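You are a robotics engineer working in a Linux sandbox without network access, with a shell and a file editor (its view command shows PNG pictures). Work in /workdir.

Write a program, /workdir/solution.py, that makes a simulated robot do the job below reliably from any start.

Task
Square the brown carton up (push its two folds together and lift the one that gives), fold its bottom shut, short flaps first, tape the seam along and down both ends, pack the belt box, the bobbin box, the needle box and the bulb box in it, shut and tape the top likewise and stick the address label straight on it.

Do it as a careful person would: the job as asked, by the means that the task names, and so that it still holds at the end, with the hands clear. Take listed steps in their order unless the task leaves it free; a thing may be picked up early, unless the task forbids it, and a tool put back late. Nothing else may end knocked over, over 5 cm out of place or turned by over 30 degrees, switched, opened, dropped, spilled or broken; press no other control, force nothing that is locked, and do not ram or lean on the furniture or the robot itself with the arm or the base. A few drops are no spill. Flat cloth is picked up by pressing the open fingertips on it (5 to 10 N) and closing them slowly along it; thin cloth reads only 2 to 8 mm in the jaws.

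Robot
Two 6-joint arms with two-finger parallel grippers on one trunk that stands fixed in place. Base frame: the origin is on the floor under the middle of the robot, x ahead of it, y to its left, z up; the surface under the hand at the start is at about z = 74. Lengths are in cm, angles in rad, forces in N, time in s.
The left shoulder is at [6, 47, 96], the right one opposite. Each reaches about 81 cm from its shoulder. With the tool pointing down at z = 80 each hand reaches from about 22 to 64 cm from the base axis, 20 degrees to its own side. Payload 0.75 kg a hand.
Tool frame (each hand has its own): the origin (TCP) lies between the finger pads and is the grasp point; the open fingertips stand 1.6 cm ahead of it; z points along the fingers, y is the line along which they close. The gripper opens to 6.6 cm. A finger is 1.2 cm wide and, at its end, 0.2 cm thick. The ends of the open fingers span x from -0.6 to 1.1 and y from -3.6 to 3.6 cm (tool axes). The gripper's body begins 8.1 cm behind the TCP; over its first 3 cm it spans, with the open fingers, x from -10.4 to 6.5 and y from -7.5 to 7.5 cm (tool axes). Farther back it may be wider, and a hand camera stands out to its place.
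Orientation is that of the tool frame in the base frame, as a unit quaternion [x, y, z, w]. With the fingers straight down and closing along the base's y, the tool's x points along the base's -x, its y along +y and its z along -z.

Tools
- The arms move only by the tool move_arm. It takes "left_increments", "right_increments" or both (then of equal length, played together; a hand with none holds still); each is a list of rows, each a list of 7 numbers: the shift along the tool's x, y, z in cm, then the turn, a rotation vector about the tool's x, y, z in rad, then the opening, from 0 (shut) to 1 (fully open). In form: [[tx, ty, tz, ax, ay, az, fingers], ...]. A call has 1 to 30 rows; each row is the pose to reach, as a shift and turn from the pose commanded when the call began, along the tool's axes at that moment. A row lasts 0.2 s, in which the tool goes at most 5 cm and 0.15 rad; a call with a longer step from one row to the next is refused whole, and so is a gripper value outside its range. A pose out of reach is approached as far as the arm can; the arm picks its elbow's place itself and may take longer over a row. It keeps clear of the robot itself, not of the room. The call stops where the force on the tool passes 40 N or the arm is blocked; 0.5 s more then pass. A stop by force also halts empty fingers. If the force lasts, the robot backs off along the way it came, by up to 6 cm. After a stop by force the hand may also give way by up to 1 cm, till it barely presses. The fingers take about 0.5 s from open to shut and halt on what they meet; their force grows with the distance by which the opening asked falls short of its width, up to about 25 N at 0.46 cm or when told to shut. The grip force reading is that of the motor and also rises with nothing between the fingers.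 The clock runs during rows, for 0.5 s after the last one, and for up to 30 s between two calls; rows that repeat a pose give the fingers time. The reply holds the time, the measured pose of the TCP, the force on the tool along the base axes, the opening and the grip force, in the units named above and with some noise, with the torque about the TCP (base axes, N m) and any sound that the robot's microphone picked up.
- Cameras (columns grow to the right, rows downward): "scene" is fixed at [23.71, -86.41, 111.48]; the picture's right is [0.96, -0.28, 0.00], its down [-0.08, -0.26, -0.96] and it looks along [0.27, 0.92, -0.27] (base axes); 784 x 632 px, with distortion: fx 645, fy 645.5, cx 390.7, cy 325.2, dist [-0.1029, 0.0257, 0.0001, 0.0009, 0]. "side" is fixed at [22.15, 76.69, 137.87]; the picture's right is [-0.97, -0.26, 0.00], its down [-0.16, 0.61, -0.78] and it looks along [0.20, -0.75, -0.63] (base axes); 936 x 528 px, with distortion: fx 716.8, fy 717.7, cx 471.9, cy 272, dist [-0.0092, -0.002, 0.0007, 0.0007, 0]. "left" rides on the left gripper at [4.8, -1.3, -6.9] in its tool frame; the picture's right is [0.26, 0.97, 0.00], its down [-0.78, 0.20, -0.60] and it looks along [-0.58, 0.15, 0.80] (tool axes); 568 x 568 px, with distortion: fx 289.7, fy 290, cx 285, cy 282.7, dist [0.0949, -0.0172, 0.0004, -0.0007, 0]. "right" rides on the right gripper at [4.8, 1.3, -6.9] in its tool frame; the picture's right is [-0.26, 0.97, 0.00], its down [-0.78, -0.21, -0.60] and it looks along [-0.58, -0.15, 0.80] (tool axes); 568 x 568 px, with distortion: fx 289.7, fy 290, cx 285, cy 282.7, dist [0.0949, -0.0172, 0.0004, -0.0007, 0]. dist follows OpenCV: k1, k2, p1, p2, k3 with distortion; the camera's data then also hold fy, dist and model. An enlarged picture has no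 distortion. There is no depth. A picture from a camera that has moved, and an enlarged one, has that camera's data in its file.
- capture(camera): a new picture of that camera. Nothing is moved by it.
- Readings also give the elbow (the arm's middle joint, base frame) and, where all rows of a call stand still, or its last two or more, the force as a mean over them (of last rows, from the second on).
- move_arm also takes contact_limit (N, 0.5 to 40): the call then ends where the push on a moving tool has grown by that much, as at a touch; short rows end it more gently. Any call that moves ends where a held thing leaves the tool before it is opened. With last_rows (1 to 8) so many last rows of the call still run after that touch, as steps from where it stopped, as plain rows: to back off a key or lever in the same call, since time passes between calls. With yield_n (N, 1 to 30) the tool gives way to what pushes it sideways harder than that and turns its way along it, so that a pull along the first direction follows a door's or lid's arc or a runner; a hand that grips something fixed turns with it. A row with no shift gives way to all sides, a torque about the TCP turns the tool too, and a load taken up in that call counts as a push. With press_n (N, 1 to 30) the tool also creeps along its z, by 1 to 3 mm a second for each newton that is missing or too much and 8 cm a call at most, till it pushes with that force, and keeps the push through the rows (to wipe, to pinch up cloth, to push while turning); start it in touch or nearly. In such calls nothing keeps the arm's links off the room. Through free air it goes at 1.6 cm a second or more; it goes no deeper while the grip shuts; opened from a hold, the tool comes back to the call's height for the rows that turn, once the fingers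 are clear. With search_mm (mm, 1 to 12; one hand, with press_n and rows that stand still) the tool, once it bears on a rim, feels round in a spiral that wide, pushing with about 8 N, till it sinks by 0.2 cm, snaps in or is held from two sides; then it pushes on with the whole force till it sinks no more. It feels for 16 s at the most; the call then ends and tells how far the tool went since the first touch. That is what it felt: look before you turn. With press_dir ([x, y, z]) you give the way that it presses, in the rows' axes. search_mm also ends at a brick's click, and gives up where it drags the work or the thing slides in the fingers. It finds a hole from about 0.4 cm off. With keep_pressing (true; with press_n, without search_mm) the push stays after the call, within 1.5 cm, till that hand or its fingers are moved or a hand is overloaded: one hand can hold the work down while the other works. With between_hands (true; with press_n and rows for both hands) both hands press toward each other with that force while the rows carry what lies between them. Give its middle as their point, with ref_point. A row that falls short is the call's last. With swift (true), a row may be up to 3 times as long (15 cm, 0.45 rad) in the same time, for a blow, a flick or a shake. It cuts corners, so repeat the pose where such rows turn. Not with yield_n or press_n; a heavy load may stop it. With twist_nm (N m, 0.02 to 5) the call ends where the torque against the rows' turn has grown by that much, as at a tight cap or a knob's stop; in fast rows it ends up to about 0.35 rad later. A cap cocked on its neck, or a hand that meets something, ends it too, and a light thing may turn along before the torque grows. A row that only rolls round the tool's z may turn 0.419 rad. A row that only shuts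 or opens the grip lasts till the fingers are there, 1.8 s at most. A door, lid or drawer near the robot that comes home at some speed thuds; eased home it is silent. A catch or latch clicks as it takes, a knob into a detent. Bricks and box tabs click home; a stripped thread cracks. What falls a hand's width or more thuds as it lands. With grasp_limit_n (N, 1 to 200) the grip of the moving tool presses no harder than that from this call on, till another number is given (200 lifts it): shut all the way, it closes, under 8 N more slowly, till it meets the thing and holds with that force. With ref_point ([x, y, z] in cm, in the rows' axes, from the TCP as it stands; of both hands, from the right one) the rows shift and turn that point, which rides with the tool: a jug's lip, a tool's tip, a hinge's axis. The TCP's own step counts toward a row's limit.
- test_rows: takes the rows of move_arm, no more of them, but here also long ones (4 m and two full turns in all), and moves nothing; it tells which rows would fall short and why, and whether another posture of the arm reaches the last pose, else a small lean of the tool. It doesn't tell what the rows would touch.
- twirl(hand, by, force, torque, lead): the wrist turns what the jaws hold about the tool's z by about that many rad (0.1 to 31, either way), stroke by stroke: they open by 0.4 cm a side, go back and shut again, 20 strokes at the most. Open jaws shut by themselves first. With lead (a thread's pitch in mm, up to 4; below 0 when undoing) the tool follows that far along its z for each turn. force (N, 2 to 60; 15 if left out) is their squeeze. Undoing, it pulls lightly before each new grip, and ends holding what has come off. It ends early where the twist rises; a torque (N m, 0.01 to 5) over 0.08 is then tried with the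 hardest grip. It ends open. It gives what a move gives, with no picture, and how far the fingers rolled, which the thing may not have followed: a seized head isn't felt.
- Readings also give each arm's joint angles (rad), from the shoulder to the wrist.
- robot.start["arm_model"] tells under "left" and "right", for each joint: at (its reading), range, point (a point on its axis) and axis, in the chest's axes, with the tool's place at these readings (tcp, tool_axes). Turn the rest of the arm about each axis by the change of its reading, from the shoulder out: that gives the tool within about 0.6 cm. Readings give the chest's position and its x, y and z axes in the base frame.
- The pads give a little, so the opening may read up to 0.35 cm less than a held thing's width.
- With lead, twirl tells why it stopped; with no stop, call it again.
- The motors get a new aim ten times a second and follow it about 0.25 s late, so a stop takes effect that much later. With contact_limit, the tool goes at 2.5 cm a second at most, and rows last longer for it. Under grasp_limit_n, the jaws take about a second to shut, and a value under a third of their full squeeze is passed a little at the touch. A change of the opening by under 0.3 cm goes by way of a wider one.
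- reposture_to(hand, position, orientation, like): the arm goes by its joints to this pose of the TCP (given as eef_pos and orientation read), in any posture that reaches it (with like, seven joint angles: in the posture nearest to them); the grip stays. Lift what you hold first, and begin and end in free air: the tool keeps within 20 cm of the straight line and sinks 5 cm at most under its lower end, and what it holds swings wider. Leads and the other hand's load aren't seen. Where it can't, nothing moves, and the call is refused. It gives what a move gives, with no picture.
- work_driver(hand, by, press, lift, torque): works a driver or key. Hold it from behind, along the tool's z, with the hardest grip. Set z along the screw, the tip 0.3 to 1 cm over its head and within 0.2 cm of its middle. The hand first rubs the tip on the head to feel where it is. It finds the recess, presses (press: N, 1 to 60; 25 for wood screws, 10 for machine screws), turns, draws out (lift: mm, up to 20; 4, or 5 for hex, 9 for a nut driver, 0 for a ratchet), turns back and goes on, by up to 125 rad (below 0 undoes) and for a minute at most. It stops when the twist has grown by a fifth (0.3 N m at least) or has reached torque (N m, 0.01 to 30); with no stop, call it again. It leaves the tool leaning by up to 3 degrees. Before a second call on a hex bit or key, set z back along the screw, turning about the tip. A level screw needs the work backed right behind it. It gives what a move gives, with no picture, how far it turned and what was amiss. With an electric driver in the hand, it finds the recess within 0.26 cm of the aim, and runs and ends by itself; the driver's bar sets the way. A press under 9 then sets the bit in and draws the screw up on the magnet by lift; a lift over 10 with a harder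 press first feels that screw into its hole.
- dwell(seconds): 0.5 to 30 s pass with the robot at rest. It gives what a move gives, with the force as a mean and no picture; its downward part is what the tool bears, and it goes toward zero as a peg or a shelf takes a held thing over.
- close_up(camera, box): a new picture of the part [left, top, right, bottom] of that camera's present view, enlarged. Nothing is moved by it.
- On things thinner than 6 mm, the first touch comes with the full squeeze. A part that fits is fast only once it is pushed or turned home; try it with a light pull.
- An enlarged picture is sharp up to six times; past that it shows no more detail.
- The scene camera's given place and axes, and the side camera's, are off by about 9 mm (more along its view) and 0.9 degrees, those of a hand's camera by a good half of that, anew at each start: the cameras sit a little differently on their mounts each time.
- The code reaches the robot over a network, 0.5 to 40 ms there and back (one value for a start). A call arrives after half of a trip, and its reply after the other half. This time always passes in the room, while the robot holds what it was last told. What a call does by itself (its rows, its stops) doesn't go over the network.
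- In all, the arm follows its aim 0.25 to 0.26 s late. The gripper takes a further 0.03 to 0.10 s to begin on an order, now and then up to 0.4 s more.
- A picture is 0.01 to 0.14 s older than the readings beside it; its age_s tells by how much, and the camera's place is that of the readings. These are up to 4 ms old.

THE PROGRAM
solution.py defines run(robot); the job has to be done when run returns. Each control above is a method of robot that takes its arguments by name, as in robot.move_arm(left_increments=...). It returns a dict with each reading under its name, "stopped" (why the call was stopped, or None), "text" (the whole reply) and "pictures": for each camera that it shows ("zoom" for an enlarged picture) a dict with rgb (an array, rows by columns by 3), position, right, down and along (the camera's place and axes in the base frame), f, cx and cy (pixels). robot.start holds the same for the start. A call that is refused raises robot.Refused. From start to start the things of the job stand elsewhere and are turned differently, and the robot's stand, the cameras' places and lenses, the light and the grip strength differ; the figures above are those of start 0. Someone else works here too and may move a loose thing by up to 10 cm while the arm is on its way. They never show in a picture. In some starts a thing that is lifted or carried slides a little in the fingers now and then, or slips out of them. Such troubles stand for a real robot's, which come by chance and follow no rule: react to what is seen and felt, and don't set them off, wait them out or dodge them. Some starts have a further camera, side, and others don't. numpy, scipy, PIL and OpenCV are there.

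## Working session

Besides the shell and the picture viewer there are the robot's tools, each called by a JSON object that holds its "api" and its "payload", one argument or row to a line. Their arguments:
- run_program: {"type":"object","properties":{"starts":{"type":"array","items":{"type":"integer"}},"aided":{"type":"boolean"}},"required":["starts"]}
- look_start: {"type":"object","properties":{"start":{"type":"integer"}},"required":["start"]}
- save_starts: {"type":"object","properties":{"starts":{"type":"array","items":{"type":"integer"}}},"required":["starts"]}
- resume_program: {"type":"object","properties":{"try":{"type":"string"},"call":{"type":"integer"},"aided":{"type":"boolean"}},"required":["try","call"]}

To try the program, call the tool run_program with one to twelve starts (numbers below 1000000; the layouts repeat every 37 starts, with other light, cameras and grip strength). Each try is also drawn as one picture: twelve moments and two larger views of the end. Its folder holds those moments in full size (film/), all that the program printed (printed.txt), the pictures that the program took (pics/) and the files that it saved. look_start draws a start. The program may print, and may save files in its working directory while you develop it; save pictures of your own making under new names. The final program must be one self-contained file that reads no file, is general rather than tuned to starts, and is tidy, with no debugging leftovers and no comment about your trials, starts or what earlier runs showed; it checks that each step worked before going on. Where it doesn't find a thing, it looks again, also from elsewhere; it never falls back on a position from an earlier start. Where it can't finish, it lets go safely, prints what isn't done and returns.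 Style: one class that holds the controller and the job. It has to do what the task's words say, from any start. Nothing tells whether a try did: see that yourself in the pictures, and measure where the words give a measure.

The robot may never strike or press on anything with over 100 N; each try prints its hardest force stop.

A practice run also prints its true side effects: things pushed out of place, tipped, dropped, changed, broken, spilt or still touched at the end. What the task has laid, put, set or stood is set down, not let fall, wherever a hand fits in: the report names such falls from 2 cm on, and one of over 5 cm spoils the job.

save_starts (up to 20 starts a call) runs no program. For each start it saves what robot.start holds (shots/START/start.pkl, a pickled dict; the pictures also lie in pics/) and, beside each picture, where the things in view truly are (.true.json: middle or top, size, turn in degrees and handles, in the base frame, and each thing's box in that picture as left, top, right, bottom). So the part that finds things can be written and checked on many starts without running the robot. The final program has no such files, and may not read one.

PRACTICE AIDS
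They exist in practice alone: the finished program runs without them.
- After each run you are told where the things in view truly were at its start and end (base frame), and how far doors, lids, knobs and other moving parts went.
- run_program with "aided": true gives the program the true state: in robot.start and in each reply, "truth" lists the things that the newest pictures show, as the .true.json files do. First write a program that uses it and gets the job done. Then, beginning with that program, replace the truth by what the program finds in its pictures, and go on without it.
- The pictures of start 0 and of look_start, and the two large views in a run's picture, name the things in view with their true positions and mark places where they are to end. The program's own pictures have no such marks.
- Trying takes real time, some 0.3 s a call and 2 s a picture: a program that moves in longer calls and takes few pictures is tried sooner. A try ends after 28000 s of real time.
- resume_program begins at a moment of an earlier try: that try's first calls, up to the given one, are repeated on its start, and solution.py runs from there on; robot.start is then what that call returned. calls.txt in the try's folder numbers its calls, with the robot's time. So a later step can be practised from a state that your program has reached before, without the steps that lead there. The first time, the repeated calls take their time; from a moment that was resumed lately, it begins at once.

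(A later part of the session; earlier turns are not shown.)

```bash
cd /workdir; cat lib/see.py
```

```text
from core import *
from scipy.ndimage import binary_fill_holes, map_coordinates

SHORT, LONG = 0, 1
OWN = {LEFT: 1, RIGHT: -1}
HALF = np.array([11.17, 7.67])
HINGE = (4.7, 5.1)
FLAP, BOARD, SLOT = 7.5, 0.35, 0.75
FLAT = 2.0
LABEL, LABEL_HEIGHT = np.array([11.4, 7.6]), 81.5
GUN_HEIGHT = 76.9
TRAY_FLOOR = 74.4
# colour, size and place on the tray
BOXES = {"belt box": ("green", (11, 5, 3), (10, 0)), "bobbin box": ("blue", (9.5, 4.5, 2.8), (1.5, -0.5)),
         "needle box": ("red", (7, 4, 2.4), (-8.5, 4.25)), "bulb box": ("yellow", (6.8, 3.4, 3.4), (-8.5, -4.25))}
# the hue's middle and half width in degrees, and the least saturation
COLOURS = {"brown": (31, 15, 0.28), "red": (0, 16, 0.42), "green": (145, 35, 0.25), "blue": (218, 22, 0.36), "yellow": (48, 10, 0.55),
           "orange": (30, 14, 0.53)}
CUBE = np.array([(x, y, z) for x in (-1, 1) for y in (-1, 1) for z in (-1, 1)], float)
CUBE_EDGES = np.array([(i, j) for i in range(8) for j in range(i) if np.abs(CUBE[i] - CUBE[j]).sum() == 2])


def frame(xy, azimuth, z=0.0):
    return pose([xy[0], xy[1], z], rot(Z * rad(azimuth)))


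def heading(T):
    return np.degrees(np.arctan2(T[1, 0], T[0, 0]))


def lean(azimuth, pitch, roll=0):
    """Tool axes that point toward an azimuth, pitch degrees below level; the housing is on top at roll 0."""
    return rot(Z * rad(azimuth)) @ rot(Y * rad(pitch + 90)) @ rot(Z * rad(roll))


def placed(T, solids):
    return {name: (T @ place, half) for name, (place, half) in solids.items()}


def corners(solids):
    return np.array([apply(T, CUBE * half) for T, half in solids.values()])


def disc(name, centre, radius, height):
    size = [2 * radius * np.cos(np.pi / 16), 2 * radius * np.sin(np.pi / 16), height]
    return {f"{name} {k}": block(centre, size, rot(Z * np.pi * k / 8)) for k in range(8)}


def carton_parts(upper=(0, 0), lower=0, skew=90):
    """Walls and flaps as blocks, about the sleeve's middle: x runs along the long walls and z toward the upper flaps.
    upper holds the angles of the short and the long ones, or of all four; the lower ones are straight at 0 and shut at 90."""
    d, h = 7.5 * np.cos(rad(skew)), 7.5 * np.sin(rad(skew))
    ring = np.array([[11 + d, -h, 0], [11 - d, h, 0], [-11 - d, h, 0], [-11 + d, -h, 0]])
    parts = {}
    for i, (a, b) in enumerate(zip(ring, np.roll(ring, -1, 0))):
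        kind, width = i % 2, np.linalg.norm(b - a)
        out = np.cross(b - a, Z) / width
        middle = (a + b + out * BOARD) / 2
        parts[f"carton wall {i}"] = block(middle, [width, BOARD, 2 * HINGE[kind]], axes(Z, out))
        for part, up, f in (("flap", Z, rad(upper[i % len(upper)])), ("foot", -Z, rad(lower))):
            along = up * np.cos(f) - out * np.sin(f)
            parts[f"carton {part} {i}"] = block(middle + up * HINGE[kind] + along * FLAP / 2, [width - SLOT, BOARD, FLAP],
                                                axes(along, out * np.cos(f) + up * np.sin(f)))
    return parts


def lying(skew):
    """The sleeve's frame where the carton lies on a long wall, from that wall's middle with x toward the top flaps."""
    return pose([0, -7.5 * np.cos(rad(skew)), TABLE + BOARD + 7.5 * np.sin(rad(skew))], np.c_[Y, Z, X])


def lying_carton(skew=FLAT, tilt=0):
    """tilt lifts the whole carton about its left fold."""
    return placed(turn_about(lying(skew), np.array([0, 11, TABLE]), -X * rad(tilt)), carton_parts(skew=skew))


def standing_carton(skew=90, upper=(0, 0), lower=0):
    """About the sleeve's middle; below a skew of 90 the sharp corners are at +x, +y and opposite."""
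    return carton_parts(upper, lower, 180 - skew)


def box_shape(name):
    size = BOXES[name][1]
    return {name: block([0, 0, TRAY_FLOOR + size[2] / 2 + 0.05], np.array(size) - 0.2)}


GUN_RED = {"gun handle": block([-9, 0, 0.15], [12.75, 1.8, 3]), **disc("gun core", [3.4, 2.65, 2.62], 3.71, 0.1)}
GUN_SOLIDS = {"gun handle": block([-9, 0, -0.5], [13, 2.4, 4.4]), **disc("gun roll", [3.4, 2.65, 0], 5.5, 5.8),
              "gun head": block([11.5, -1.4, 0], [7.5, 6.5, 5.8])}
GUN_BODY = {"gun handle": block([-9, 0, 0.05], [12.8, 1.95, 2.9]), **disc("gun roll", [3.4, 2.65, 0.15], 5.25, 4.85),
            "gun roller": block([13.9, -3.4, 0.1], [2.2, 2.2, 4.8]), "gun tape": block([10.45, 0.65, 0.1], [10.5, 0.05, 4.8], rot(Z * rad(-62.2)))}
FEEDER = {"feeder": block([2.4, 0, 77.7], [11, 11, 7.4])}
LABEL_SHAPE = {"label": block([0, 0, LABEL_HEIGHT], [*LABEL, 0.02])}


def project(view, points, T=None):
    T = view["pose"] if T is None else T
    p = (np.asarray(points, float) - T[:3, 3]) @ T[:3, :3]
    return p[..., :2] / np.maximum(p[..., 2:], 0.5) * view["focal"] + view["centre"]


def silhouette(view, bodies, T=None):
    """The mask that convex bodies, given by their corners, cover in a view."""
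    mask = np.zeros(view["rgb"].shape[:2], np.uint8)
    for body in bodies:
        outline = np.round(np.clip(project(view, body, T), -3e4, 3e4) * 16).astype(np.int32)
        cv2.fillConvexPoly(mask, cv2.convexHull(outline), 1, shift=4)
    return mask


def sample(image, uv, outside=0.0, order=1):
    return map_coordinates(image, [uv[..., 1], uv[..., 0]], order=order, cval=outside, output=np.float32)


def colour_map(view, colour):
    """How much each pixel looks like a colour, from 0 to 1."""
    if colour not in view:
        rgb = cv2.GaussianBlur(view["rgb"].astype(np.float32) / view["grey"], (0, 0), 0.8)
        hue, saturation, value = cv2.split(cv2.cvtColor(rgb, cv2.COLOR_RGB2HSV))
        if colour == "white":
            likeness = np.clip((rgb.min(2) - 0.7) / 0.6, 0, 1)
        elif colour == "red or orange":
            likeness = np.minimum(colour_map(view, "red") + colour_map(view, "orange"), 1)
        else:
            middle, width, least = COLOURS[colour]
            likeness = (np.clip((width - np.abs((hue - middle + 180) % 360 - 180)) / 6 + 0.5, 0, 1)
                        * np.clip((saturation * value / (value + 0.04) - least) / 0.2 + 0.5, 0, 1))
        if colour != "brown":
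            solid = binary_fill_holes(cv2.morphologyEx(likeness, cv2.MORPH_CLOSE, np.ones((3, 3))) > 0.7)
            likeness = np.maximum(likeness, cv2.erode(solid.astype(np.uint8), np.ones((3, 3))))
        view[colour] = (likeness * ~view["hidden"]).astype(np.float32)
    return view[colour]


def outline_matches(view, bodies, colour, reach, T=None):
    """Points on the outline of blocks, as edge and share along it, with the nearest border of the colour and its normal."""
    ends = project(view, bodies, T)[:, CUBE_EDGES].reshape(-1, 2, 2)
    lengths = np.linalg.norm(ends[:, 1] - ends[:, 0], axis=1)
    counts = np.minimum((lengths + 3) // 7, 30).astype(int)
    edge = np.repeat(np.arange(len(ends)), counts)
    share = (np.arange(len(edge)) - np.repeat(np.cumsum(counts) - counts, counts) + 0.5) / counts[edge]
    along = (ends[:, 1] - ends[:, 0])[edge]
    uv, normal = ends[edge, 0] + along * share[:, None], along[:, ::-1] * [1, -1] / lengths[edge, None]
    mask = cv2.morphologyEx(silhouette(view, bodies, T), cv2.MORPH_CLOSE, np.ones((7, 7), np.uint8))
    side = sample(mask, uv - normal * 1.6, 1, 0) - sample(mask, uv + normal * 1.6, 1, 0)
    keep = (side != 0) & (sample(view["hidden"], uv, 1, 0) == 0)
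    edge, share, uv, normal = edge[keep], share[keep], uv[keep], normal[keep] * side[keep, None]
    steps = np.arange(-reach - 2, reach + 2.1, 0.5)
    rays = uv[:, None] + normal[:, None] * steps[:, None]
    profile, blind = sample(colour_map(view, colour), rays), sample(view["hidden"], rays, 1, 0)
    fall = (profile[:, :-8] - profile[:, 8:]) * (1 - np.maximum(blind[:, :-8], blind[:, 8:]))
    best = (fall * (1 - 0.3 * np.abs(steps[4:-4]) / reach)).argmax(1)
    near = np.maximum(fall - 0.2, 0) * (np.abs(np.arange(fall.shape[1]) - best[:, None]) <= 6)
    found = fall[np.arange(len(best)), best] > 0.4
    border = uv + normal * (near @ steps[4:-4] / (near.sum(1) + 1e-9))[:, None]
    return edge[found], share[found], border[found], normal[found], len(found)


def fit_outline(views, shape, guess, spread, colour, cameras=None, reaches=(30, 16, 8, 4)):
    """Adjusts numbers till the outline of shape(numbers) lies on the colour's border in all views.
    A view may name its own "colour" and the "part" of the blocks that has it.
    Gives the numbers and, for each view, how many outline points agree and how many were in sight."""
    x = guess = np.array(guess, float)
    cameras = cameras or (lambda x: [view["pose"] for view in views])
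    for reach in reaches:
        bodies = corners(shape(x))
        matches = [outline_matches(view, bodies[:view.get("part")], view.get("colour", colour), reach, T) for view, T in zip(views, cameras(x))]

        def misses(x):
            ends = corners(shape(x))[:, CUBE_EDGES].reshape(-1, 2, 3)
            return [((project(view, ends[edge, 0] + (ends[edge, 1] - ends[edge, 0]) * share[:, None], T) - border) * normal).sum(1)
                    for view, T, (edge, share, border, normal, _) in zip(views, cameras(x), matches)]

        miss = np.concatenate(misses(x))
        slope = np.array([(np.concatenate(misses(x + d)) - miss) / 1e-3 for d in np.diag(spread) * 1e-3]).T
        step, scale = np.zeros(len(x)), reach / 4
        for attempt in range(8):
            weight = 1 / (1 + ((miss + slope @ step) / (scale * max(4 - attempt, 1))) ** 2) / (3 * scale) ** 2
            step = -np.linalg.solve((slope.T * weight) @ slope + np.eye(len(x)), (slope.T * weight) @ miss + (x - guess) / spread)
        x = x + step * spread
    return x, np.array([((np.abs(miss) < 3.5).sum(), match[4]) for miss, match in zip(misses(x), matches)])


def likely_places(views, solids, colour, guess, leeway, count=3):
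    """The places (x, y, azimuth) within a leeway of the guess where a shape covers most of the colour."""
    bodies = corners(solids)
    middles = bodies.mean(1, keepdims=True)
    points = np.concatenate([middles + (bodies - middles) * s for s in (0.45, 0.85)], 1).reshape(-1, 3)
    points = np.unique(points.round(), axis=0) if len(points) > 100 else points
    size = np.ptp(points[:, :2], axis=0).max()
    steps = np.array([size / 16 + 0.4, size / 16 + 0.4, 4 + 80 / size])
    places = np.stack(np.meshgrid(*[g + np.arange(-(r // d), r // d + 1) * d for g, r, d in zip(guess, leeway, steps)]), -1).reshape(-1, 3)
    spots = points @ spin(2, -rad(places[:, 2])) + (places * [1, 1, 0])[:, None]
    scores = sum(sample((colour_map(view, colour) - 0.5) * ~view["hidden"], project(view, spots), 0, 0).sum(1) for view in views)
    best = []
    for place in places[np.argsort(-scores)[:400]]:
        if len(best) < count and all(np.abs((place - other) / steps).max() > 2.5 for other in best):
            best.append(place)
    return best


def locate(views, shape, colour, guess, leeway, least=0.55):
    """Where a thing stands on the table: x, y, azimuth and the further numbers that its shape takes; None if it is not seen."""
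    def solids(x):
        return placed(frame(x[:2], x[2]), shape(*x[3:]))

    fits = [fit_outline(views, solids, [*place, *guess[3:]], [2, 2, 8, *leeway[3:]], colour, reaches=(40, 24, 14, 8, 5))
            for place in likely_places(views, shape(*guess[3:]), colour, guess[:3], leeway[:3])]
    x, tally = max(fits, key=lambda fit: fit[1].sum(0) @ [2, -1])
    agree, seen = tally.sum(0)
    TRACE.append((colour, x, tally))
    return x if agree > max(least * seen, 12) else None


TRACE = []


class Eyes(Arms):
    def __init__(self, robot):
        super().__init__(robot)
        self.grey, self.places = {}, {}
        self.scene_error = np.eye(4)

    def develop(self, camera, picture):
        """A picture without distortion, with its camera's pose and the parts that the robot hides."""
        focal, centre = np.array([picture["f"], picture.get("fy", picture["f"])]), np.array([picture["cx"], picture["cy"]])
        lens = np.array([[focal[0], 0, centre[0]], [0, focal[1], centre[1]], [0, 0, 1]]), np.array(picture.get("dist", np.zeros(5)), float)
        view = {"camera": camera, "rgb": cv2.undistort(picture["rgb"], *lens), "focal": focal, "centre": centre}
        hidden = (cv2.undistort(np.full(picture["rgb"].shape[:2], 255, np.uint8), *lens) < 255).astype(np.uint8)
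        if camera in HANDS:
            view["joints"] = self.joints(camera) - self.offset[camera]
            view["pose"] = self.at(camera) @ self.mount[camera]
            points = hand_spheres(self.gap(camera) / FULL_GAP)[:40, :3]
            fingers = points[0::4].tolist() + points[1::4].tolist(), points[2::4].tolist() + points[3::4].tolist()
            hidden |= cv2.dilate(silhouette(view, fingers, self.mount[camera]), cv2.getStructuringElement(cv2.MORPH_ELLIPSE, (31, 31)))
        else:
            view["pose"] = self.scene_error @ camera_pose(picture)
        for h in set(HANDS) - {camera}:
            hand, (elbow, wrist) = self.body(h, self.joints(h))[0][0], self.chain(h, self.joints(h))[:2]
            limbs = [np.r_[a + CUBE * 3.2, b + CUBE * 3.2] for a, b in ((self.shoulder[h], elbow), (elbow, wrist), (wrist, hand[98]))]
            limbs += [np.concatenate([part + d for d in CUBE * 0.5]) for part in (hand[:40], hand[40:80], hand[80:98])]
            hidden |= silhouette(view, [limb for limb in limbs if apply(inv(view["pose"]), limb)[:, 2].min() > 1])
        view["hidden"] = cv2.dilate(hidden, np.ones((5, 5), np.uint8)) > 0
        if camera not in self.grey:
            spots = project(view, np.array(grid(np.arange(29, 62, 1.5), np.arange(-50, 45, 1.5), (TABLE,)))[:, :3]).round().astype(int)
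            spots = spots[sample(view["hidden"], spots, 1, 0) == 0]
            seen = view["rgb"][spots[:, 1], spots[:, 0]].astype(np.float32)
            seen = seen[(np.ptp(seen, axis=1) < 0.24 * seen.max(1)) & (seen.max(1) > 70)]
            if len(seen) > 40:
                self.grey[camera] = np.median(seen, 0)
        view["grey"] = self.grey.get(camera, np.full(3, 150, np.float32))
        return view

    def look(self, camera):
        return self.develop(camera, self.call("capture", camera=camera)["pictures"][camera])

    def vantages(self, h, target, distance, count=1500, pitch=35):
        """Free postures from which a hand's camera sees a point from about that far, beside its fingers."""
        pitch, azimuth, roll, tilt, reach = self.rng.uniform([pitch, 0, 0, 14, 0.85], [90, 360, 360, 24, 1.2], (count, 5)).T
        R = spin(2, rad(azimuth)) @ spin(1, rad(pitch + 90)) @ spin(2, rad(roll))
        eyes = np.tile(np.eye(4), (count, 1, 1))
        eyes[:, :3, 3], eyes[:, :3, :3] = target - R[:, :, 2] * (reach * distance)[:, None], R @ spin(0, -rad(tilt))
        Q = self.ik(h, eyes @ inv(self.mount[h]))
        Q = Q[self.leeway(h, Q) > 0.15]
        return Q[self.clearance(h, Q, opening=1) > 3] if len(Q) else Q

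    def look_from(self, h, target, distance=28, besides=(), facing=Z):
        """A picture of a point from the nearest vantage that faces it well and is not close to one of the earlier views."""
        Q = self.vantages(h, np.asarray(target, float), distance, 4000, 10 + 25 * facing[2])
        if not len(Q):
            return self.look("scene")
        p, R = self.chain(h, Q)[2:]
        eyes = p + R @ self.mount[h][:3, 3]
        crowding = sum(np.maximum(15 - np.linalg.norm(eyes - view["pose"][:3, 3], axis=1), 0) for view in besides)
        slant = np.maximum(0.6 - (eyes - target) @ facing / np.linalg.norm(eyes - target, axis=1), 0)
        self.travel(h, Q[np.argmin(np.abs(Q - self.aim[h]).sum(1) + crowding + 40 * slant)], opening=1)
        return self.look(h)

    def find(self, name, h, shape, colour, guess, leeway, views, least=0.55):
        """Locates a thing in the given views; where that fails, the hand looks for it from elsewhere."""
        views = list(views)
        for attempt in range(4):
            x = locate(views[-3:] if attempt else views, shape, colour, guess, leeway, least)
            if x is not None:
                self.places[name] = x
                return x
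            leeway = [max(leeway[0], 12), max(leeway[1], 12), max(leeway[2], 30), *leeway[3:]]
            views += [self.look("scene"), self.look_from(h, [*guess[:2], TABLE + 4], 34, views)]
        raise Stuck(f"the {name} was not found")

    def park(self, h):
        self.travel(h, tip([33, 36 * OWN[h], 103], lean(-25 * OWN[h], 70)), opening=1)

    def calibration_views(self, h, target, count=10):
        Q = self.vantages(h, target, 33, 4000)
        chosen, weights = [self.aim[h]], np.array([2, 2, 2, 1, 1, 0.6])
        for k in range(count):
            chosen.append(Q[np.argmax(np.min([np.linalg.norm((Q - q) * weights, axis=1) for q in chosen], 0))])
        views, chosen = [], chosen[1:]
        while chosen:
            self.travel(h, chosen.pop(int(np.argmin([np.abs(q - self.aim[h]).sum() for q in chosen]))))
            views.append(self.look(h))
        self.park(h)
        return views

    def calibrate(self):
        """Finds the joints' and the cameras' errors from many views of the flat carton, and gives those views."""
        scene = self.look("scene")
        rough = likely_places([scene], lying_carton(), "brown", (45, 0, 0), (14, 22, 25))[0]
        target = apply(frame(rough[:2], rough[2]), [0, -7.5, TABLE + 1])
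        self.solids["unseen"] = block([52, 0, TABLE], [56, 150, 18])
        self.solids["card"] = block([rough[0] + 32, rough[1] + 5, TABLE], [32, 56, 56])
        for h in HANDS:
            self.park(h)
        for attempt in range(3):
            before = self.look("scene")
            views = [view for h in HANDS for view in self.calibration_views(h, target)] + [self.look("scene")]

            def mounts(x):
                return {camera: T @ pose(e[:3], rot(e[3:])) for (camera, T), e in zip(given.items(), x[3:21].reshape(3, 6))}

            def cameras(x):
                mount, offset = mounts(x), dict(zip(HANDS, x[21:].reshape(2, 6)))
                return [self.fk(h, view["joints"] + offset[h]) @ mount[h] if h in HANDS else mount[h] for view in views for h in [view["camera"]]]

            given = {LEFT: self.mount[LEFT], RIGHT: self.mount[RIGHT], "scene": scene["pose"]}
            rough = likely_places(views, lying_carton(), "brown", rough, (13, 13, 15))[0]
            spread = np.r_[3, 3, 5, np.tile(np.r_[0.35, 0.35, 0.6, rad([0.5] * 3)], 2), 0.7, 0.7, 1.2, rad([0.9] * 3),
                           np.tile(rad([1.2, 1, 1, 2, 3, 3]), 2)]
            x, tally = fit_outline(views, lambda x: placed(frame(x[:2], x[2]), lying_carton()), np.r_[rough, np.zeros(30)], spread,
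                                   "brown", cameras, (45, 30, 30, 16, 8, 4, 4))
            TRACE.append(("calibration", x, tally))
            if np.mean(tally[:, 0] > 0.6 * tally[:, 1]) > 0.85:
                break
        else:
            raise Stuck("the flat carton could not be measured")
        for view, T in zip(views, cameras(x)):
            view["pose"] = T
        self.mount, self.offset = mounts(x), dict(zip(HANDS, x[21:].reshape(2, 6)))
        self.scene_error = self.mount.pop("scene") @ inv(given["scene"])
        for h in HANDS:
            self.aim[h] = self.aim[h] + self.offset[h]
        self.places["carton"] = np.r_[x[:3], FLAT]
        return views

    def forget(self, prefix):
        self.solids = {name: solid for name, solid in self.solids.items() if not name.startswith(prefix)}

    def note(self, prefix, T, solids):
        self.forget(prefix)
        self.solids.update(placed(T, solids))

    def find_box(self, name, views, guess, leeway):
        x = self.find(name, LEFT, lambda: box_shape(name), BOXES[name][0], guess, leeway, views)
        self.note(name, frame(x[:2], x[2]), box_shape(name))
        return frame(x[:2], x[2], TRAY_FLOOR + BOXES[name][1][2] / 2)

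    def find_gun(self, views, guess, leeway):
        x = self.find("tape gun", RIGHT, lambda: placed(pose(Z * GUN_HEIGHT), GUN_RED), "red", guess, leeway, views)
        G = frame(x[:2], x[2], GUN_HEIGHT)
        self.note("gun", G, GUN_SOLIDS)
        return G

    def find_label(self, views, guess, leeway):
        x = self.find("address label", RIGHT, lambda: LABEL_SHAPE, "white", guess, leeway, views)
        self.note("feeder", frame(x[:2], x[2]), {**FEEDER, "feeder's label": LABEL_SHAPE["label"]})
        return frame(x[:2], x[2], LABEL_HEIGHT)

    def table_edge(self, views, x, y):
        """How far ahead the light table top begins, before the flat carton at x, y."""
        xs = np.arange(x - 14, 17, -0.5)
        spots = np.array(grid(xs, y + np.arange(-30, 20, 2), (TABLE,)))[:, :3]
        light = [np.where(sample(view["hidden"], uv, 1, 0) == 0, sample(view["rgb"][..., 1], uv, 0, 0) / view["grey"][1], np.nan).reshape(len(xs), -1)
                 for view in views for uv in [project(view, spots)]]
        return np.max(xs[np.nanmedian(np.concatenate(light, 1), 1) < 0.6], initial=17)

    def survey(self):
        """Finds everything on the table and notes it as solids."""
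        views = self.calibrate()
        x, y, azimuth = self.places["carton"][:3]
        self.solids["card"] = block([x + 42, y + 6, TABLE], [32, 44, 56])
        self.edge = self.table_edge(views, x, y)

        def sights(h, target):
            nearest = sorted((view for view in views if not sample(view["hidden"], project(view, [target]), 1, 0)[0]),
                             key=lambda view: np.linalg.norm(view["pose"][:3, 3] - target))
            return nearest[:3] + [self.look_from(h, target, 34), views[-1]]

        seen = sights(LEFT, np.array([x - 1, y + 27, TABLE + 3]))
        boxes = np.array([self.find_box(name, seen, (x - 1, y + 27, 0), (22, 16, 90))[:2, 3] for name in BOXES]) @ [1, 1j]
        places = np.array([place for _, _, place in BOXES.values()]) @ [1, 1j]
        trays = [(boxes[i] - places[i] * turn / abs(turn), turn / abs(turn))
                 for i in range(4) for j in range(i) for turn in [(boxes[i] - boxes[j]) / (places[i] - places[j])]]
        centre, turn = min(trays, key=lambda tray: np.abs(tray[0] + tray[1] * places - boxes).sum())
        self.solids["tray"] = block([centre.real, centre.imag, TABLE], [30.5, 20.5, 2.6], rot(Z * np.angle(turn)))
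        self.park(LEFT)
        self.find_gun(sights(RIGHT, np.array([x - 2, y - 42, TABLE + 3])), (x - 2, y - 44, 0), (14, 16, 40))
        self.find_label(sights(RIGHT, np.array([x + 21, y - 27, LABEL_HEIGHT])), (x + 21, y - 27, 0), (12, 14, 35))
        self.forget("unseen")
        self.note("carton", frame((x, y), azimuth), lying_carton())
```

```bash
cd /workdir; sed -n 1,480p lib/job.py
```

```text
from see import *
from collections import Counter
from contextlib import suppress
from functools import partial

LEDGE = -HINGE[LONG] - FLAP
UPSIDE_DOWN, UPRIGHT, CLASP = 86.6, 79.3, 82.95
BENT, ROOF, SPREAD = 133, 54, -35
# where each box lies along the carton, and on what height
SLOTS = {"belt box": (-3.0, 74.7), "bobbin box": (3.1, 74.7), "needle box": (0, 77.5), "bulb box": (0, 79.9)}
SHORT_STEPS = (0, 15, 30, 45, 60, 75, 90, 105, 120, 135, 145, 155)
TOP, END = 5.3, 11.35
ROLLER, ROLLER_RADIUS = np.array([13.7, -3.2, 0.1]), 1.2
GUN_SPHERES = np.array([(-13.5, 0, 0, 2), (-10, 0, 0, 2), (3.4, 2.65, 0, 6), (13.7, -3.2, 1.5, 1.7), (13.7, -3.2, -1.5, 1.7), (10.5, -1.2, 0, 3)])
GUN_GRIP = tip([-6.2, 0, -2.3], axes(-Z + X * 0.05, -Y))
GUN_WIDTH, GUN_SAG, GUN_NOSE = 2.3, 49, np.array([15, -3.2, -2.9])
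GUN_HELD = inv(tip([-5.7, 0, -1.7], axes(-Z * np.cos(rad(GUN_SAG)) + X * np.sin(rad(GUN_SAG)), -Y)))
BITE, LABEL_SPOT = 1.6, frame((0, 3.3), 180, TOP)
TAPE_WAY = [(-15, 2.5, -10), (-15, -5, -20), (-12.5, 0.5, -20), (-10, 1.2, 0), (0, 1.2, 14), (11.8, 1.2, 45), (13.7, -0.4, 57), (12.5, -6, 57),
            (14.5, -6.5, 30), (18, -5, 22), (19, 1, 15)]


def nearby(centre, *steps):
    """Places on a grid round a centre, the nearest first; an angle of 3 degrees counts like 1 cm."""
    moves = np.stack(np.meshgrid(*steps), -1).reshape(-1, 3)
    return [frame(p[:2], p[2]) for p in centre + moves[np.argsort(np.linalg.norm(moves / [1, 1, 3], axis=1), kind="stable")]]


def at_fold(h, skew, tilt, roll=1, gap=0.0, drop=0.5):
    """The fingers' flank against the lying carton's left or right fold."""
    s, f = OWN[h], rad(skew)
    point = np.array([0, s * (11.7 + gap), TABLE + 0.2]) + (h == RIGHT) * np.array([0, -15 * np.cos(f), 15 * np.sin(f) - drop])
    return tip(point, axes(-Z - Y * s * np.tan(rad(tilt)), X * s * roll))


def lower_tip(T):
    return np.array([0, -3.4 * np.sign(T[2, 1]), TIP])


def under_fold(skew, tilt, along, roll, gap=0.0):
    """The lower one of the open fingers under the lying carton's right fold."""
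    f = rad(skew)
    return tip([along, -10.8 - 15 * np.cos(f) - gap, TABLE + 15 * np.sin(f)], axes(-Z + Y * np.tan(rad(tilt)), Y * roll), -3.4 * roll)


def on_ledge(pitch, turn, roll, back=0.0, height=BOARD):
    """The lower one of the open fingers at the strip of the lower layer that sticks out at the flat carton's near edge."""
    R = rot(-Z * rad(turn)) @ axes(X * np.cos(rad(pitch)) - Z * np.sin(rad(pitch)), Z * roll)
    return tip([LEDGE - back - 0.6 * np.sin(rad(turn)), -1.5, TABLE + height], R, -3.4 * roll)


def on_upper_flap(skew, across, azimuth, roll, pitch, depth):
    """The jaws on the near flap of the lying sleeve's upper wall, in the sleeve's frame."""
    return tip([across, 7.5 * np.sin(rad(skew)) + BOARD / 2, LEDGE + depth], axes([np.tan(rad(azimuth)), -np.tan(rad(pitch)), 1], Y * roll))


def flap(kind, sign, angle):
    """The frame in the middle of an upper flap's hinge: x along it, y out of the outer face, z toward the free edge."""
    n, f = np.eye(3)[kind] * sign, rad(angle)
    return pose(n * HALF[kind] + Z * HINGE[kind], axes(Z * np.cos(f) - n * np.sin(f), n * np.cos(f) + Z * np.sin(f)))


def on_short_flap(h, angle, slant, gap=0.3):
    s = OWN[h]
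    inward = np.interp(angle, [0, 90, 150], [20, 25, 0] if h == LEFT else [5, 8, 0])
    slant, across = np.interp(angle, [0, 150], [10, slant]), np.interp(angle, [90, 150], [0, (slant - 4) / 6])
    point = apply(flap(SHORT, s, angle), [0, gap, np.interp(angle, [0, 90, 135], [6.3, 5, 4])])
    return tip(point + Y * s * across, axes(-Z - X * s * np.tan(rad(inward)) + Y * s * np.tan(rad(slant)), -X * s))


def on_long_flap(h, K, angle, gap=0.3):
    point = apply(K @ flap(LONG, -OWN[h], angle), [0, gap, np.interp(angle, [0, 90], [6.3, 5])])
    return tip(point, lean(-90, np.interp(angle, [0, 90], [30, 38])) if h == LEFT else lean(90, 40))


def beside_seam(K, height=0.0, along=3):
    return K @ tip([along, -6.3, TOP + height], lean(104, 38))


def astride(K, height, pitch, turn):
    """The open left fingers on both sides of the seam, pointing along it to its far end."""
    return K @ tip([4.5, 0, TOP + height], lean(180 + turn, pitch))


def on_wall(h, T, turned, slant, gap=0.0):
    """The fingertips at the middle of a long wall while the carton turns over; the left ones turn with it."""
    point = np.array([0, -OWN[h] * (8.2 + gap), 0])
    if h == LEFT:
        pitch = rad(36) * np.cos(rad(turned))
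        return T @ tip(point, rot(Y * rad(slant)) @ axes(Y * np.cos(pitch) - Z * np.sin(pitch), X))
    facing = np.degrees(np.arctan2(-T[1, 1], -T[0, 1]))
    return tip(apply(T, point), lean(90 + (facing - 90) * (0.25 + slant / 60), 35))


def gun_at(along, height, angle):
    """The gun in the carton's frame, its roller at a point over the seam; the angle leans its handle forward."""
    x, y = rot(Y * rad(angle)) @ -Z, rot(Y * rad(angle)) @ -X
    R = np.c_[x, y, np.cross(x, y)]
    return pose([along, 0, TOP + height] - R @ ROLLER, R)


def label_at(along, height, pitch):
    """The label with its pinched point at a place, that end sloping down toward the free one."""
    return pose([along, 0, height], rot(Y * rad(pitch))) @ pose(X * (LABEL[0] / 2 - BITE))


def hanging_label(sag):
    """The pinched third of the label and the rest, which hangs from it."""
    length, width = LABEL
    return {"label end": block([-length / 3, 0, 0], [length / 3, width, 0.02]),
            **placed(pose(-X * length / 6, rot(Y * rad(sag))), {"label": block([length / 3, 0, 0], [length * 2 / 3, width, 0.02])})}


def gun_spheres(held):
    return np.c_[apply(held, GUN_SPHERES[:, :3]), GUN_SPHERES[:, 3]]


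class Job(Eyes):
    level, feet, upper, gun_home, done, way_back, gun_out = UPSIDE_DOWN, 0, (0, 0), None, 0, {}, False

    def steps(self):
        """What there is to do, how it is done, and how many steps to go back where it fails."""
        def shut(side):
            return [(f"move the carton to shut its {side}", self.to_work, 0), (f"fold the short {side} flaps", self.fold_short_flaps, 1),
                    (f"fold the long {side} flaps", self.fold_long_flaps, 1), ("take the tape gun", self.take_gun, 0),
                    (f"hold the {side} shut", self.hold_flaps, 1), (f"tape the {side}", self.tape, 2),
                    ("put the tape gun back", self.return_gun, 0), (f"check the {side}'s tape", self.check_tape, 4)]

        return [("find the things", self.survey, 0), ("ease the carton's creases", self.loosen, 0), ("push its folds together", self.squeeze, 1),
                ("stand it up", self.stand_up, 0), ("square it", self.square_up, 0), *shut("bottom"),
                ("turn the carton over", self.turn_over, 0), ("spread its flaps", self.spread_flaps, 0),
                *[(f"pack the {name}", partial(self.pack_box, name), 0) for name in BOXES], *shut("top"),
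                ("take the address label", self.take_label, 0), ("lay it on the carton", self.lay_label, 1), ("press it on", self.press_label, 0)]

    def work(self):
        steps, failures = self.steps(), Counter()
        while self.done < len(steps):
            what, step, back = steps[self.done]
            try:
                step()
                self.done += 1
                self.save(what)
            except (Stuck, self.robot.Refused) as trouble:
                print(f"Could not {what}: {trouble}.")
                self.trouble(what)
                failures[self.done] += 1
                self.let_go()
                if failures[self.done] > 3:
                    print("Not done:", "; ".join(what for what, _, _ in steps[self.done:]) + ".")
                    return
                self.done -= back
        print("The carton is packed, taped and labelled.")

    def let_go(self):
        """Puts down what the hands hold and takes them out of the way."""
        actions = [self.set_back, *[partial(self.withdraw, h) for h in HANDS], self.return_gun, *[partial(self.park, h) for h in HANDS]]
        for action in actions:
            with suppress(Stuck, self.robot.Refused):
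                action()

    def set_back(self):
        """Takes a held thing back along the way by which it was lifted, and lets go of it there."""
        ways, self.way_back = self.way_back, {}
        if ways and all(self.gap(h) > self.held_width - 0.8 for h in ways):
            h = next(iter(ways))
            i = int(np.argmin([span(self.at(h), T, 5, 0.5) for T in ways[h]]))
            if len(ways) == 1:
                self.travel(h, ways[h][i], margin=1, ignore=self.held_name)
            self.move(**{h: way[i::-1] for h, way in ways.items()}, speed=5, hold=1)

    def withdraw(self, h):
        """Backs a hand out of whatever it touches; unless it has the tape gun, it opens a little first."""
        if not (h == RIGHT and self.has_gun()):
            self.move(grip={h: min(self.gap(h) / FULL_GAP + 0.15, 1)}, hold=2)
            self.load[h] = np.zeros((0, 4))
        T = self.goal(h)
        ways = [[T, shift(T, Z * up - T[:3, 2] * back), shift(T, Z * (up + rise) - T[:3, 2] * back)]
                for rise in (7, 3) for up, back in ((1, 4), (3, 1), (1, 1))]
        self.move(**{h: self.best(ways, lambda way: self.rate(h, way[1:], ("carton",)), enough=0.5)[0]}, speed=5)

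    def lift(self, name, width, **ways):
        """Checks that the shut jaws hold a thing that wide, and notes the way by which it can be set back."""
        self.say("gaps", [self.gap(h) for h in ways])
        if any(not max(width - 0.6, width / 4) < self.gap(h) < max(width + 0.4, 1.7) for h in ways):
            raise Stuck(f"the jaws missed the {name}")
        self.way_back, self.held_name, self.held_width = ways, name, width

    def release(self, **openings):
        self.move(grip=openings, hold=2)
        self.way_back = {}
        for h in openings:
            self.load[h] = np.zeros((0, 4))

    # ---- choosing places and ways

    def room_for(self, solids):
        """How far the carton, given as blocks, stays from the other things and from toppling over the table's edge."""
        others = [solid for name, solid in self.solids.items() if not name.startswith(("carton", "table"))]
        points = np.concatenate([apply(T, np.array(grid((-1, -0.5, 0, 0.5, 1), (0,), (-1, 1)))[:, :3] * half) for T, half in solids.values()])
        return min(block_distances(points, others).min(), block_distances(corners(dict(enumerate(others))), solids.values()).min(),
                   points[:, 0].mean() - self.edge - 4.5)

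    def around(self, T, solids):
        """The known solids with the carton elsewhere."""
        return {**{name: solid for name, solid in self.solids.items() if not name.startswith("carton")}, **placed(T, solids)}

    def pick_way(self, h, T, ways, enough=1.5, **options):
        """The roomiest of some ways that are given in the frame T, and its room."""
        return self.best(ways, lambda way: self.rate(h, T @ np.array(way), **options), enough=enough)

    def line_up(self, T, choose, find, openings):
        """Brings hands to the start of their ways at a thing and looks again, till the thing is where it was expected."""
        for attempt in range(4):
            ways = {h: way for h in openings for way, room in [choose(h, T)] if room > -1.5}
            if len(ways) < len(openings):
                raise Stuck("the hands have no room to work")
            for h, way in ways.items():
                self.travel(h, T @ way[0], opening=openings[h], margin=1.5)
            self.settle(*ways)
            expected, T = T, find()
            if span(expected, T, 1.5, 0.1) < 1:
                return T, ways
        raise Stuck("a thing does not stay in its place")

    def glances(self, *hands):
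        return [self.look("scene")] + [self.look(h) for h in hands if self.gap(h) > 3.5]

    # ---- squaring up

    def find_lying(self, skew=None, hands=HANDS, leeway=(12, 12, 20, 8, 0.01)):
        guess = np.r_[self.places["carton"][:3], self.places["carton"][3] if skew is None else skew, 0]
        x = self.find("carton", RIGHT, lying_carton, "brown", guess, leeway, self.glances(*hands))
        self.note("carton", frame(x[:2], x[2]), lying_carton(*x[3:]))
        return frame(x[:2], x[2])

    def expect_carton(self, T, *shape):
        self.places["carton"] = np.r_[T[:2, 3], heading(T), shape]

    def fold_way(self, h, L, goal=None):
        """Down to the table beside a fold, and on to a goal, if the carton is to go there."""
        moves = [(np.eye(4), 4), (np.eye(4), 0)] + ([] if goal is None else [(inv(L) @ goal, 0)])
        ways = [[T @ shift(at_fold(h, FLAT, tilt, roll, gap), Z * z) for T, z in moves]
                for roll in (-OWN[h], OWN[h]) for tilt in ((17, 10) if h == LEFT else (25, 21, 17, 13)) for gap in (1.2, 0.7, 0.3)]
        return self.pick_way(h, L, ways, 0.5, ignore=("arm", "carton", "table"), opening=0.7)

    def ledge_way(self, L):
        ways = [[on_ledge(pitch, turn, roll, *at) for at in ((2, 3.5), (2, 0), (-0.5, BOARD))]
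                for turn in (0, 20, 40) for pitch in (38, 44) for roll in (1, -1)]
        return self.pick_way(LEFT, L, ways, 0.9, ignore=("arm", "carton"), touch=("table",), opening=1)

    def hook_way(self, L):
        ways = [[shift(under_fold(0, tilt, along, roll, 1.4), Z * z) for z in (4, 0)]
                + [under_fold(skew, tilt + skew, along, roll) for skew in (0, 7, 14, 20)]
                for tilt in (32, 27, 22) for along in (0, -3, 3) for roll in (1, -1)]
        return self.pick_way(RIGHT, L, ways, 0.6, ignore=("arm", "carton", "table"), opening=1)

    def push(self, h, T, force, point=(0, 0, TIP)):
        return self.loaded(h, T, np.asarray(force, float), point)

    def between_folds(self, h, L, way, force, skew=FLAT, extra=-3 * Z):
        """The pose at which a hand, that came by this way, presses on its fold of the lying carton."""
        R = way[0][:3, :3]
        roll = np.sign(R[0, 1]) * OWN[h]
        tilt = np.interp(skew, [25, 70], [np.degrees(np.arccos(-R[2, 2])), 26 if h == RIGHT or roll < 0 else 38])
        T = L @ at_fold(h, skew, tilt, roll, 0, np.interp(skew, [20, 70], [0.5, 1.7]))
        return self.push(h, shift(T, Z * np.interp(skew, [50, 62], [0, 1.2 * (h == LEFT)])), -OWN[h] * force * L[:3, 1] + extra)

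    def clamp(self, force, goal=None):
        """Slides the fingertips over the table against both folds of the flat carton; gives its place and their ways."""
        for attempt in range(3):
            x = self.places["carton"]
            L, ways = self.line_up(frame(x[:2], x[2]), lambda h, L: self.fold_way(h, L, goal), self.find_lying, {LEFT: 0.7, RIGHT: 0.7})
            self.move(**{h: [L @ ways[h][0], self.push(h, L @ ways[h][1], -4 * Z)] for h in HANDS}, speed=4, hold=1)
            self.move(**{h: [self.between_folds(h, L, ways[h], f) for f in (4, force)] for h in HANDS}, speed=3, hold=1)
            self.mark("clamp")
            self.say("tips apart", self.tips_apart())
            if self.tips_apart() > 37.3:
                return L, ways
            self.unclamp(L, ways)
        raise Stuck("the fingers slip over the carton's folds")

    def unclamp(self, L, ways):
        self.move(**{h: [self.between_folds(h, L, ways[h], 0), L @ ways[h][1], L @ ways[h][0]] for h in HANDS})

    def tips_apart(self):
        return np.linalg.norm(self.tip_at(LEFT) - self.tip_at(RIGHT))

    def make_room(self):
        """Slides the flat carton to where the hands have room to open it."""
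        shapes = [lying_carton(skew) for skew in (FLAT, 16, 30)]
        for attempt in range(3):
            x = self.places["carton"]
            ratings = (*[lambda L, shape=shape: self.room_for(placed(L, shape)) - 0.3 for shape in shapes],
                       lambda L: self.ledge_way(L)[1], lambda L: self.hook_way(L)[1] + 0.3,
                       *[lambda L, h=h: self.fold_way(h, frame(x[:2], x[2]), L)[1] + 0.4 for h in HANDS])
            goal, room = self.best(nearby(x[:3], np.arange(-4, 11), np.arange(-6, 5, 1.5), np.arange(-20, 17, 4)), *ratings, enough=0.9)
            self.say("place", x[:3], goal[:2, 3], heading(goal), room)
            if self.best([frame(x[:2], x[2])], *ratings)[1] > room - 0.5:
                break
            L, ways = self.clamp(6, goal)
            drag = 2 * (goal - L)[:3, 3] / max(np.linalg.norm((goal - L)[:3, 3]), 0.5) - 2 * Z
            self.move(**{h: [self.between_folds(h, blend(L, goal, s), ways[h], 6, extra=drag) for s in (0, 0.5, 1)] for h in HANDS}, speed=5, hold=1)
            self.mark("slid")
            self.unclamp(goal, ways)
            self.expect_carton(goal, FLAT)
            self.find_lying()
        return frame(self.places["carton"][:2], self.places["carton"][2])

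    def pin_ledge(self, L, way):
        """Feels the table's height, slides the left fingertip onto the ledge and presses it down; tells whether it is there."""
        above, table, ledge = L @ np.array(way)
        blade, ahead = lower_tip(table), L[:3, 0]
        self.move(left=[above, self.push(LEFT, table, -4 * Z, blade)], speed=4, hold=1)
        floor = apply(self.at(LEFT), blade)[2]
        level = shift(table, Z * (floor - TABLE + 0.65))
        self.move(left=[level, shift(level, ahead * 0.6)], speed=3)
        self.creep(LEFT, *(shift(level, ahead * d) for d in (1.2, 1.8, 3.0)))
        self.mark("edge")
        self.move(left=self.push(LEFT, shift(self.at(LEFT), -Z * 0.3), ahead * 1.5 - Z * 11, blade), speed=3, hold=1)
        self.mark("pin")
        self.say("floor", floor, "pin", apply(self.at(LEFT), blade)[2] - floor)
        return apply(self.at(LEFT), blade)[2] - floor < 0.6

    def loosen(self):
        """Eases the creases: a left fingertip holds the lower layer down while the right fold is lifted."""
        for attempt in range(4):
            L, ways = self.line_up(self.make_room(), lambda h, L: self.ledge_way(L) if h == LEFT else self.hook_way(L),
                                   self.find_lying, {LEFT: 1.0, RIGHT: 1.0})
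            hook, pinned = L @ np.array(ways[RIGHT]), self.pin_ledge(L, ways[LEFT])
            if pinned:
                arc = [self.push(RIGHT, T, L[:3, 1] * 5 + Z * up, lower_tip(T)) for T, up in zip(hook[2:], (-3, 1, 1, 1))]
                self.move(right=[hook[0], self.push(RIGHT, hook[1], -2 * Z), arc[0]], speed=4, hold=1)
                self.move(right=arc[1:], speed=4, hold=1)
                self.mark("lift")
                self.call("dwell", seconds=10)
                self.move(right=[*hook[-2:0:-1], hook[0]], speed=6)
            self.move(left=[shift(self.at(LEFT), Z * 0.4), shift(self.at(LEFT), Z * 0.6 - L[:3, 0] * 1.5), L @ ways[LEFT][0]], speed=4)
            self.find_lying(FLAT + 1)
            if pinned:
                return
        raise Stuck("the carton's creases could not be eased")

    def squeeze(self):
        """Pushes the two folds together and lifts the right one."""
        L, ways = self.clamp(12)

        def go(*steps):
            self.move(**{h: [self.between_folds(h, L, ways[h], force, skew, Z * (skew < 50) * (2 if h == RIGHT else -3))
                             for skew, force in steps] for h in HANDS}, speed=4, hold=1)

        go((12, 12), (22, 12), (32, 11), (45, 8))
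        self.mark("45")
        self.say("tips apart", self.tips_apart())
        if not 33 < self.tips_apart() < 36.3:
            go((30, 8), (15, 8), (FLAT, 4))
            self.unclamp(L, ways)
            self.find_lying(leeway=(8, 8, 20, 12, 0.01))
            raise Stuck("the carton did not open")
        go((54, 6), (62, 4), (70, 3), (82, 2))
        self.mark("80")
        self.call("dwell", seconds=20)
        self.move(right=[self.between_folds(RIGHT, L, ways[RIGHT], 0, skew, 0) for skew in (70, 55, 40)])
        self.move(left=[shift(self.at(LEFT), L[:3, 1] * 0.8 + Z * z) for z in (1, 5)], right=shift(self.goal(RIGHT), Z * 1.5 - L[:3, 1] * 3.5))
        self.find_lying(40, leeway=(6, 6, 15, 15, 0.01))
        self.mark("rest")
        if self.places["carton"][3] < 24:
            raise Stuck("the carton fell flat again")

    # ---- the standing carton

    def carton(self):
        return frame(self.places["carton"][:2], self.places["carton"][2], self.level)

    def expect_flaps(self, short, long):
        self.upper = short, long
        self.note("carton", self.carton(), standing_carton(90, self.upper, self.feet))

    def find_standing(self, K=None, skew=90, doubt=2, reach=12):
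        """Looks for the standing carton near a pose; doubt is how many degrees its skew may be off."""
        def shape(skew, *upper):
            return placed(pose(Z * self.level), standing_carton(skew, upper, self.feet))

        K = self.carton() if K is None else K
        x = self.find("carton", RIGHT, shape, "brown", np.r_[K[:2, 3], heading(K), skew, np.resize(self.upper, 4)],
                      (reach, reach, 20, doubt, 8, 8, 8, 8), self.glances(*HANDS))
        self.note("carton", frame(x[:2], x[2]), shape(*x[3:]))
        self.say("standing", x)
        return self.carton()

    def tipping_grips(self, h, L, skew):
        """The roomiest ways to pinch the lying carton's upper flap, as numbers for on_upper_flap."""
        solids = self.around(L, lying_carton(skew))
        grips = [(skew, u, -OWN[h] * azimuth, roll, pitch)
                 for azimuth in (15, 25, 35, 45, 55, 65) for pitch in (8, 16, 24) for u in (0, -3, 3) for roll in (OWN[h], -OWN[h])]
        rooms = [min(self.rate(h, [L @ lying(skew) @ on_upper_flap(*grip, depth) for depth in (-1.5, 2.7)], touch=("carton",), opening=0.6, solids=solids), 1.2)
                 for grip in grips]
        return [grips[i] for i in np.argsort(np.negative(rooms), kind="stable")[:24] if rooms[i] > -0.9]

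    def tipping_way(self, h, L, K, skew, grips):
        """A hand pinches the lying carton's upper flap and tips the carton up into the pose K."""
        parts, way = carton_parts(skew=skew), []
        for s, lift in zip((0, 0.17, 0.33, 0.5, 0.67, 0.83, 1, 1), (0, 1, 2.5, 3.5, 3.5, 2.8, 1.8, -0.3)):
            T = blend(L @ lying(skew), K @ pose(np.zeros(3), rot(X * np.pi)), s)
            way.append(inv(L) @ shift(T, Z * (TABLE + lift - corners(placed(T, parts))[..., 2].min())))
        ways = ([shift(way[0] @ on_upper_flap(*grip, pitch, -1.5), Z * z) for z in (5, 0)]
                + [T @ on_upper_flap(*grip, pitch - k * (pitch > 8), 2.7) for k, T in enumerate(way)] + [way[-1] @ on_upper_flap(*grip, pitch - 7, -1.8)]
                for *grip, pitch in grips)
        return self.pick_way(h, L, ways, 1.0, ignore=("arm", "carton"), opening=0.6)

    def stand_up(self):
        """Tips the opened carton onto its top flaps."""
        x = self.places["carton"]
        L, skew = frame(x[:2], x[2]), x[3]
        grips = {h: self.tipping_grips(h, L, skew) for h in HANDS}
        places = nearby([39, (L @ lying(skew))[1, 3], 90], np.arange(-2, 5, 2), np.arange(-4, 9, 3), np.arange(-20, 21, 10))
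        (K, h), room = self.best([(shift(K, Z * UPSIDE_DOWN), h) for K in places for h in HANDS],
                                 lambda o: self.room_for(placed(o[0], standing_carton(skew))) - 0.5,
                                 lambda o: min(self.bend_way(h, o[0], skew)[1] for h in HANDS),
                                 lambda o: self.tipping_way(o[1], L, o[0], skew, grips[o[1]])[1], enough=0.9)
        self.say("stand at", K[:2, 3], heading(K), h, room)
        self.park(HANDS[h == LEFT])
        L, ways = self.line_up(L, lambda h, L: self.tipping_way(h, L, K, skew, grips[h]), self.find_lying, {h: 0.6})
        way = list(L @ np.array(ways[h]))
        self.move(**{h: way[:2]}, speed=5)
        self.creep(h, blend(way[1], way[2], 0.25), way[2])
        self.move(grip={h: 0}, hold=2, grasp_limit_n=200)
        self.mark("pinch")
        self.lift("carton", BOARD, **{h: way[2:-1]})
        self.move(**{h: way[3:-1]}, turn=0.5)
        self.mark("stood")
        self.release(**{h: 0.6})
        self.move(**{h: way[-1]})
        self.find_standing(K, skew=skew + 5, doubt=10)

    def bend_grips(self, h, K, skew, slant, roll, lift=0):
        """A pinch on a long flap, near the corner that is sharp at first."""
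        s, f = OWN[h], rad(skew)
        return K @ tip([s * (6.3 + 7.5 * np.cos(f)), s * (7.5 * np.sin(f) + BOARD / 2), -LEDGE - 3.2 + lift],
                       axes(-Z - X * s * np.tan(rad(slant)), Y * roll))

    def bend_way(self, h, K, skew, goal=None):
        """From above the flap down to it, and on till the carton is bent far past square at the goal."""
        goal = K if goal is None else goal
        path = [(K, skew, 4.5), (K, skew, 0)] + [(blend(K, goal, s), skew + (BENT - skew) * s, 0) for s in (0.2, 0.4, 0.6, 0.8, 1) if goal is not K]
        ways = [[inv(K) @ self.bend_grips(h, T, f, slant, roll, lift) for T, f, lift in path]
                for slant in (25, 33, 40) for roll in (-OWN[h], OWN[h])]
        return self.pick_way(h, K, ways, ignore=("arm", "carton"), opening=0.5)

    def square_up(self):
        """Pinches both long flaps and pushes the folds on, far past square, so that the carton springs back to square."""
        for attempt in range(4):
            K, skew = self.carton(), self.places["carton"][3]
            if skew > 86:
                return
            goal, room = self.best([shift(T, Z * self.level) for T in nearby([38, -3, 70], np.arange(-3, 7, 3), np.arange(-18, 13, 3), np.arange(-20, 41, 10))],
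                                   lambda T: min(self.room_for(placed(blend(K, T, s), standing_carton(skew + (BENT - skew) * s))) for s in (0.5, 1)) - 0.5,
                                   *[lambda T, h=h: self.slide_way(h, T, T)[1] for h in HANDS],
                                   *[lambda T, h=h: self.bend_way(h, K, skew, T)[1] for h in HANDS], enough=1.2)
            self.say("bend at", goal[:2, 3], heading(goal), room)
            K, ways = self.line_up(K, lambda h, K: self.bend_way(h, K, skew, goal), lambda: self.find_standing(skew=skew, doubt=4), {LEFT: 0.55, RIGHT: 0.55})
            ways = {h: list(K @ np.array(way)) for h, way in ways.items()}
            self.move(**{h: ways[h][:2] for h in HANDS}, speed=6)
            self.move(grip={LEFT: 0, RIGHT: 0}, hold=2, grasp_limit_n=200)
            self.mark("pinched")
            self.lift("carton", BOARD, **{h: ways[h][1:] for h in HANDS})
            tips = {h: [apply(T, [0, 0, TIP]) for T in ways[h][1:]] for h in HANDS}
            toward = [unit(a - b) for a, b in zip(tips[LEFT], tips[RIGHT])]
            pushes = {h: [self.push(h, T, -OWN[h] * u * force) for T, u, force in zip(ways[h][1:], toward, (0, 2, 3.5, 5, 7, 10))] for h in HANDS}
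            self.move(**{h: pushes[h][1:] for h in HANDS}, speed=5, hold=2)
            self.mark("bent")
            self.say("tips apart", self.tips_apart(), np.linalg.norm(tips[LEFT][-1] - tips[RIGHT][-1]))
            self.call("dwell", seconds=20)
            grips = {h: inv(self.bend_grips(h, goal, BENT, 0, 1)) @ ways[h][-1] for h in HANDS}
            back = {h: [self.bend_grips(h, goal, f, 0, 1) @ grips[h] for f in (120, 105, 90)] for h in HANDS}
            self.move(**back, speed=6, hold=1)
            self.release(left=0.55, right=0.55)
            self.move(**{h: shift(back[h][-1], Z * 5) for h in HANDS})
            self.find_standing(goal, skew=88, doubt=8)
            self.mark("square")
        raise Stuck("the carton does not stay square")
```

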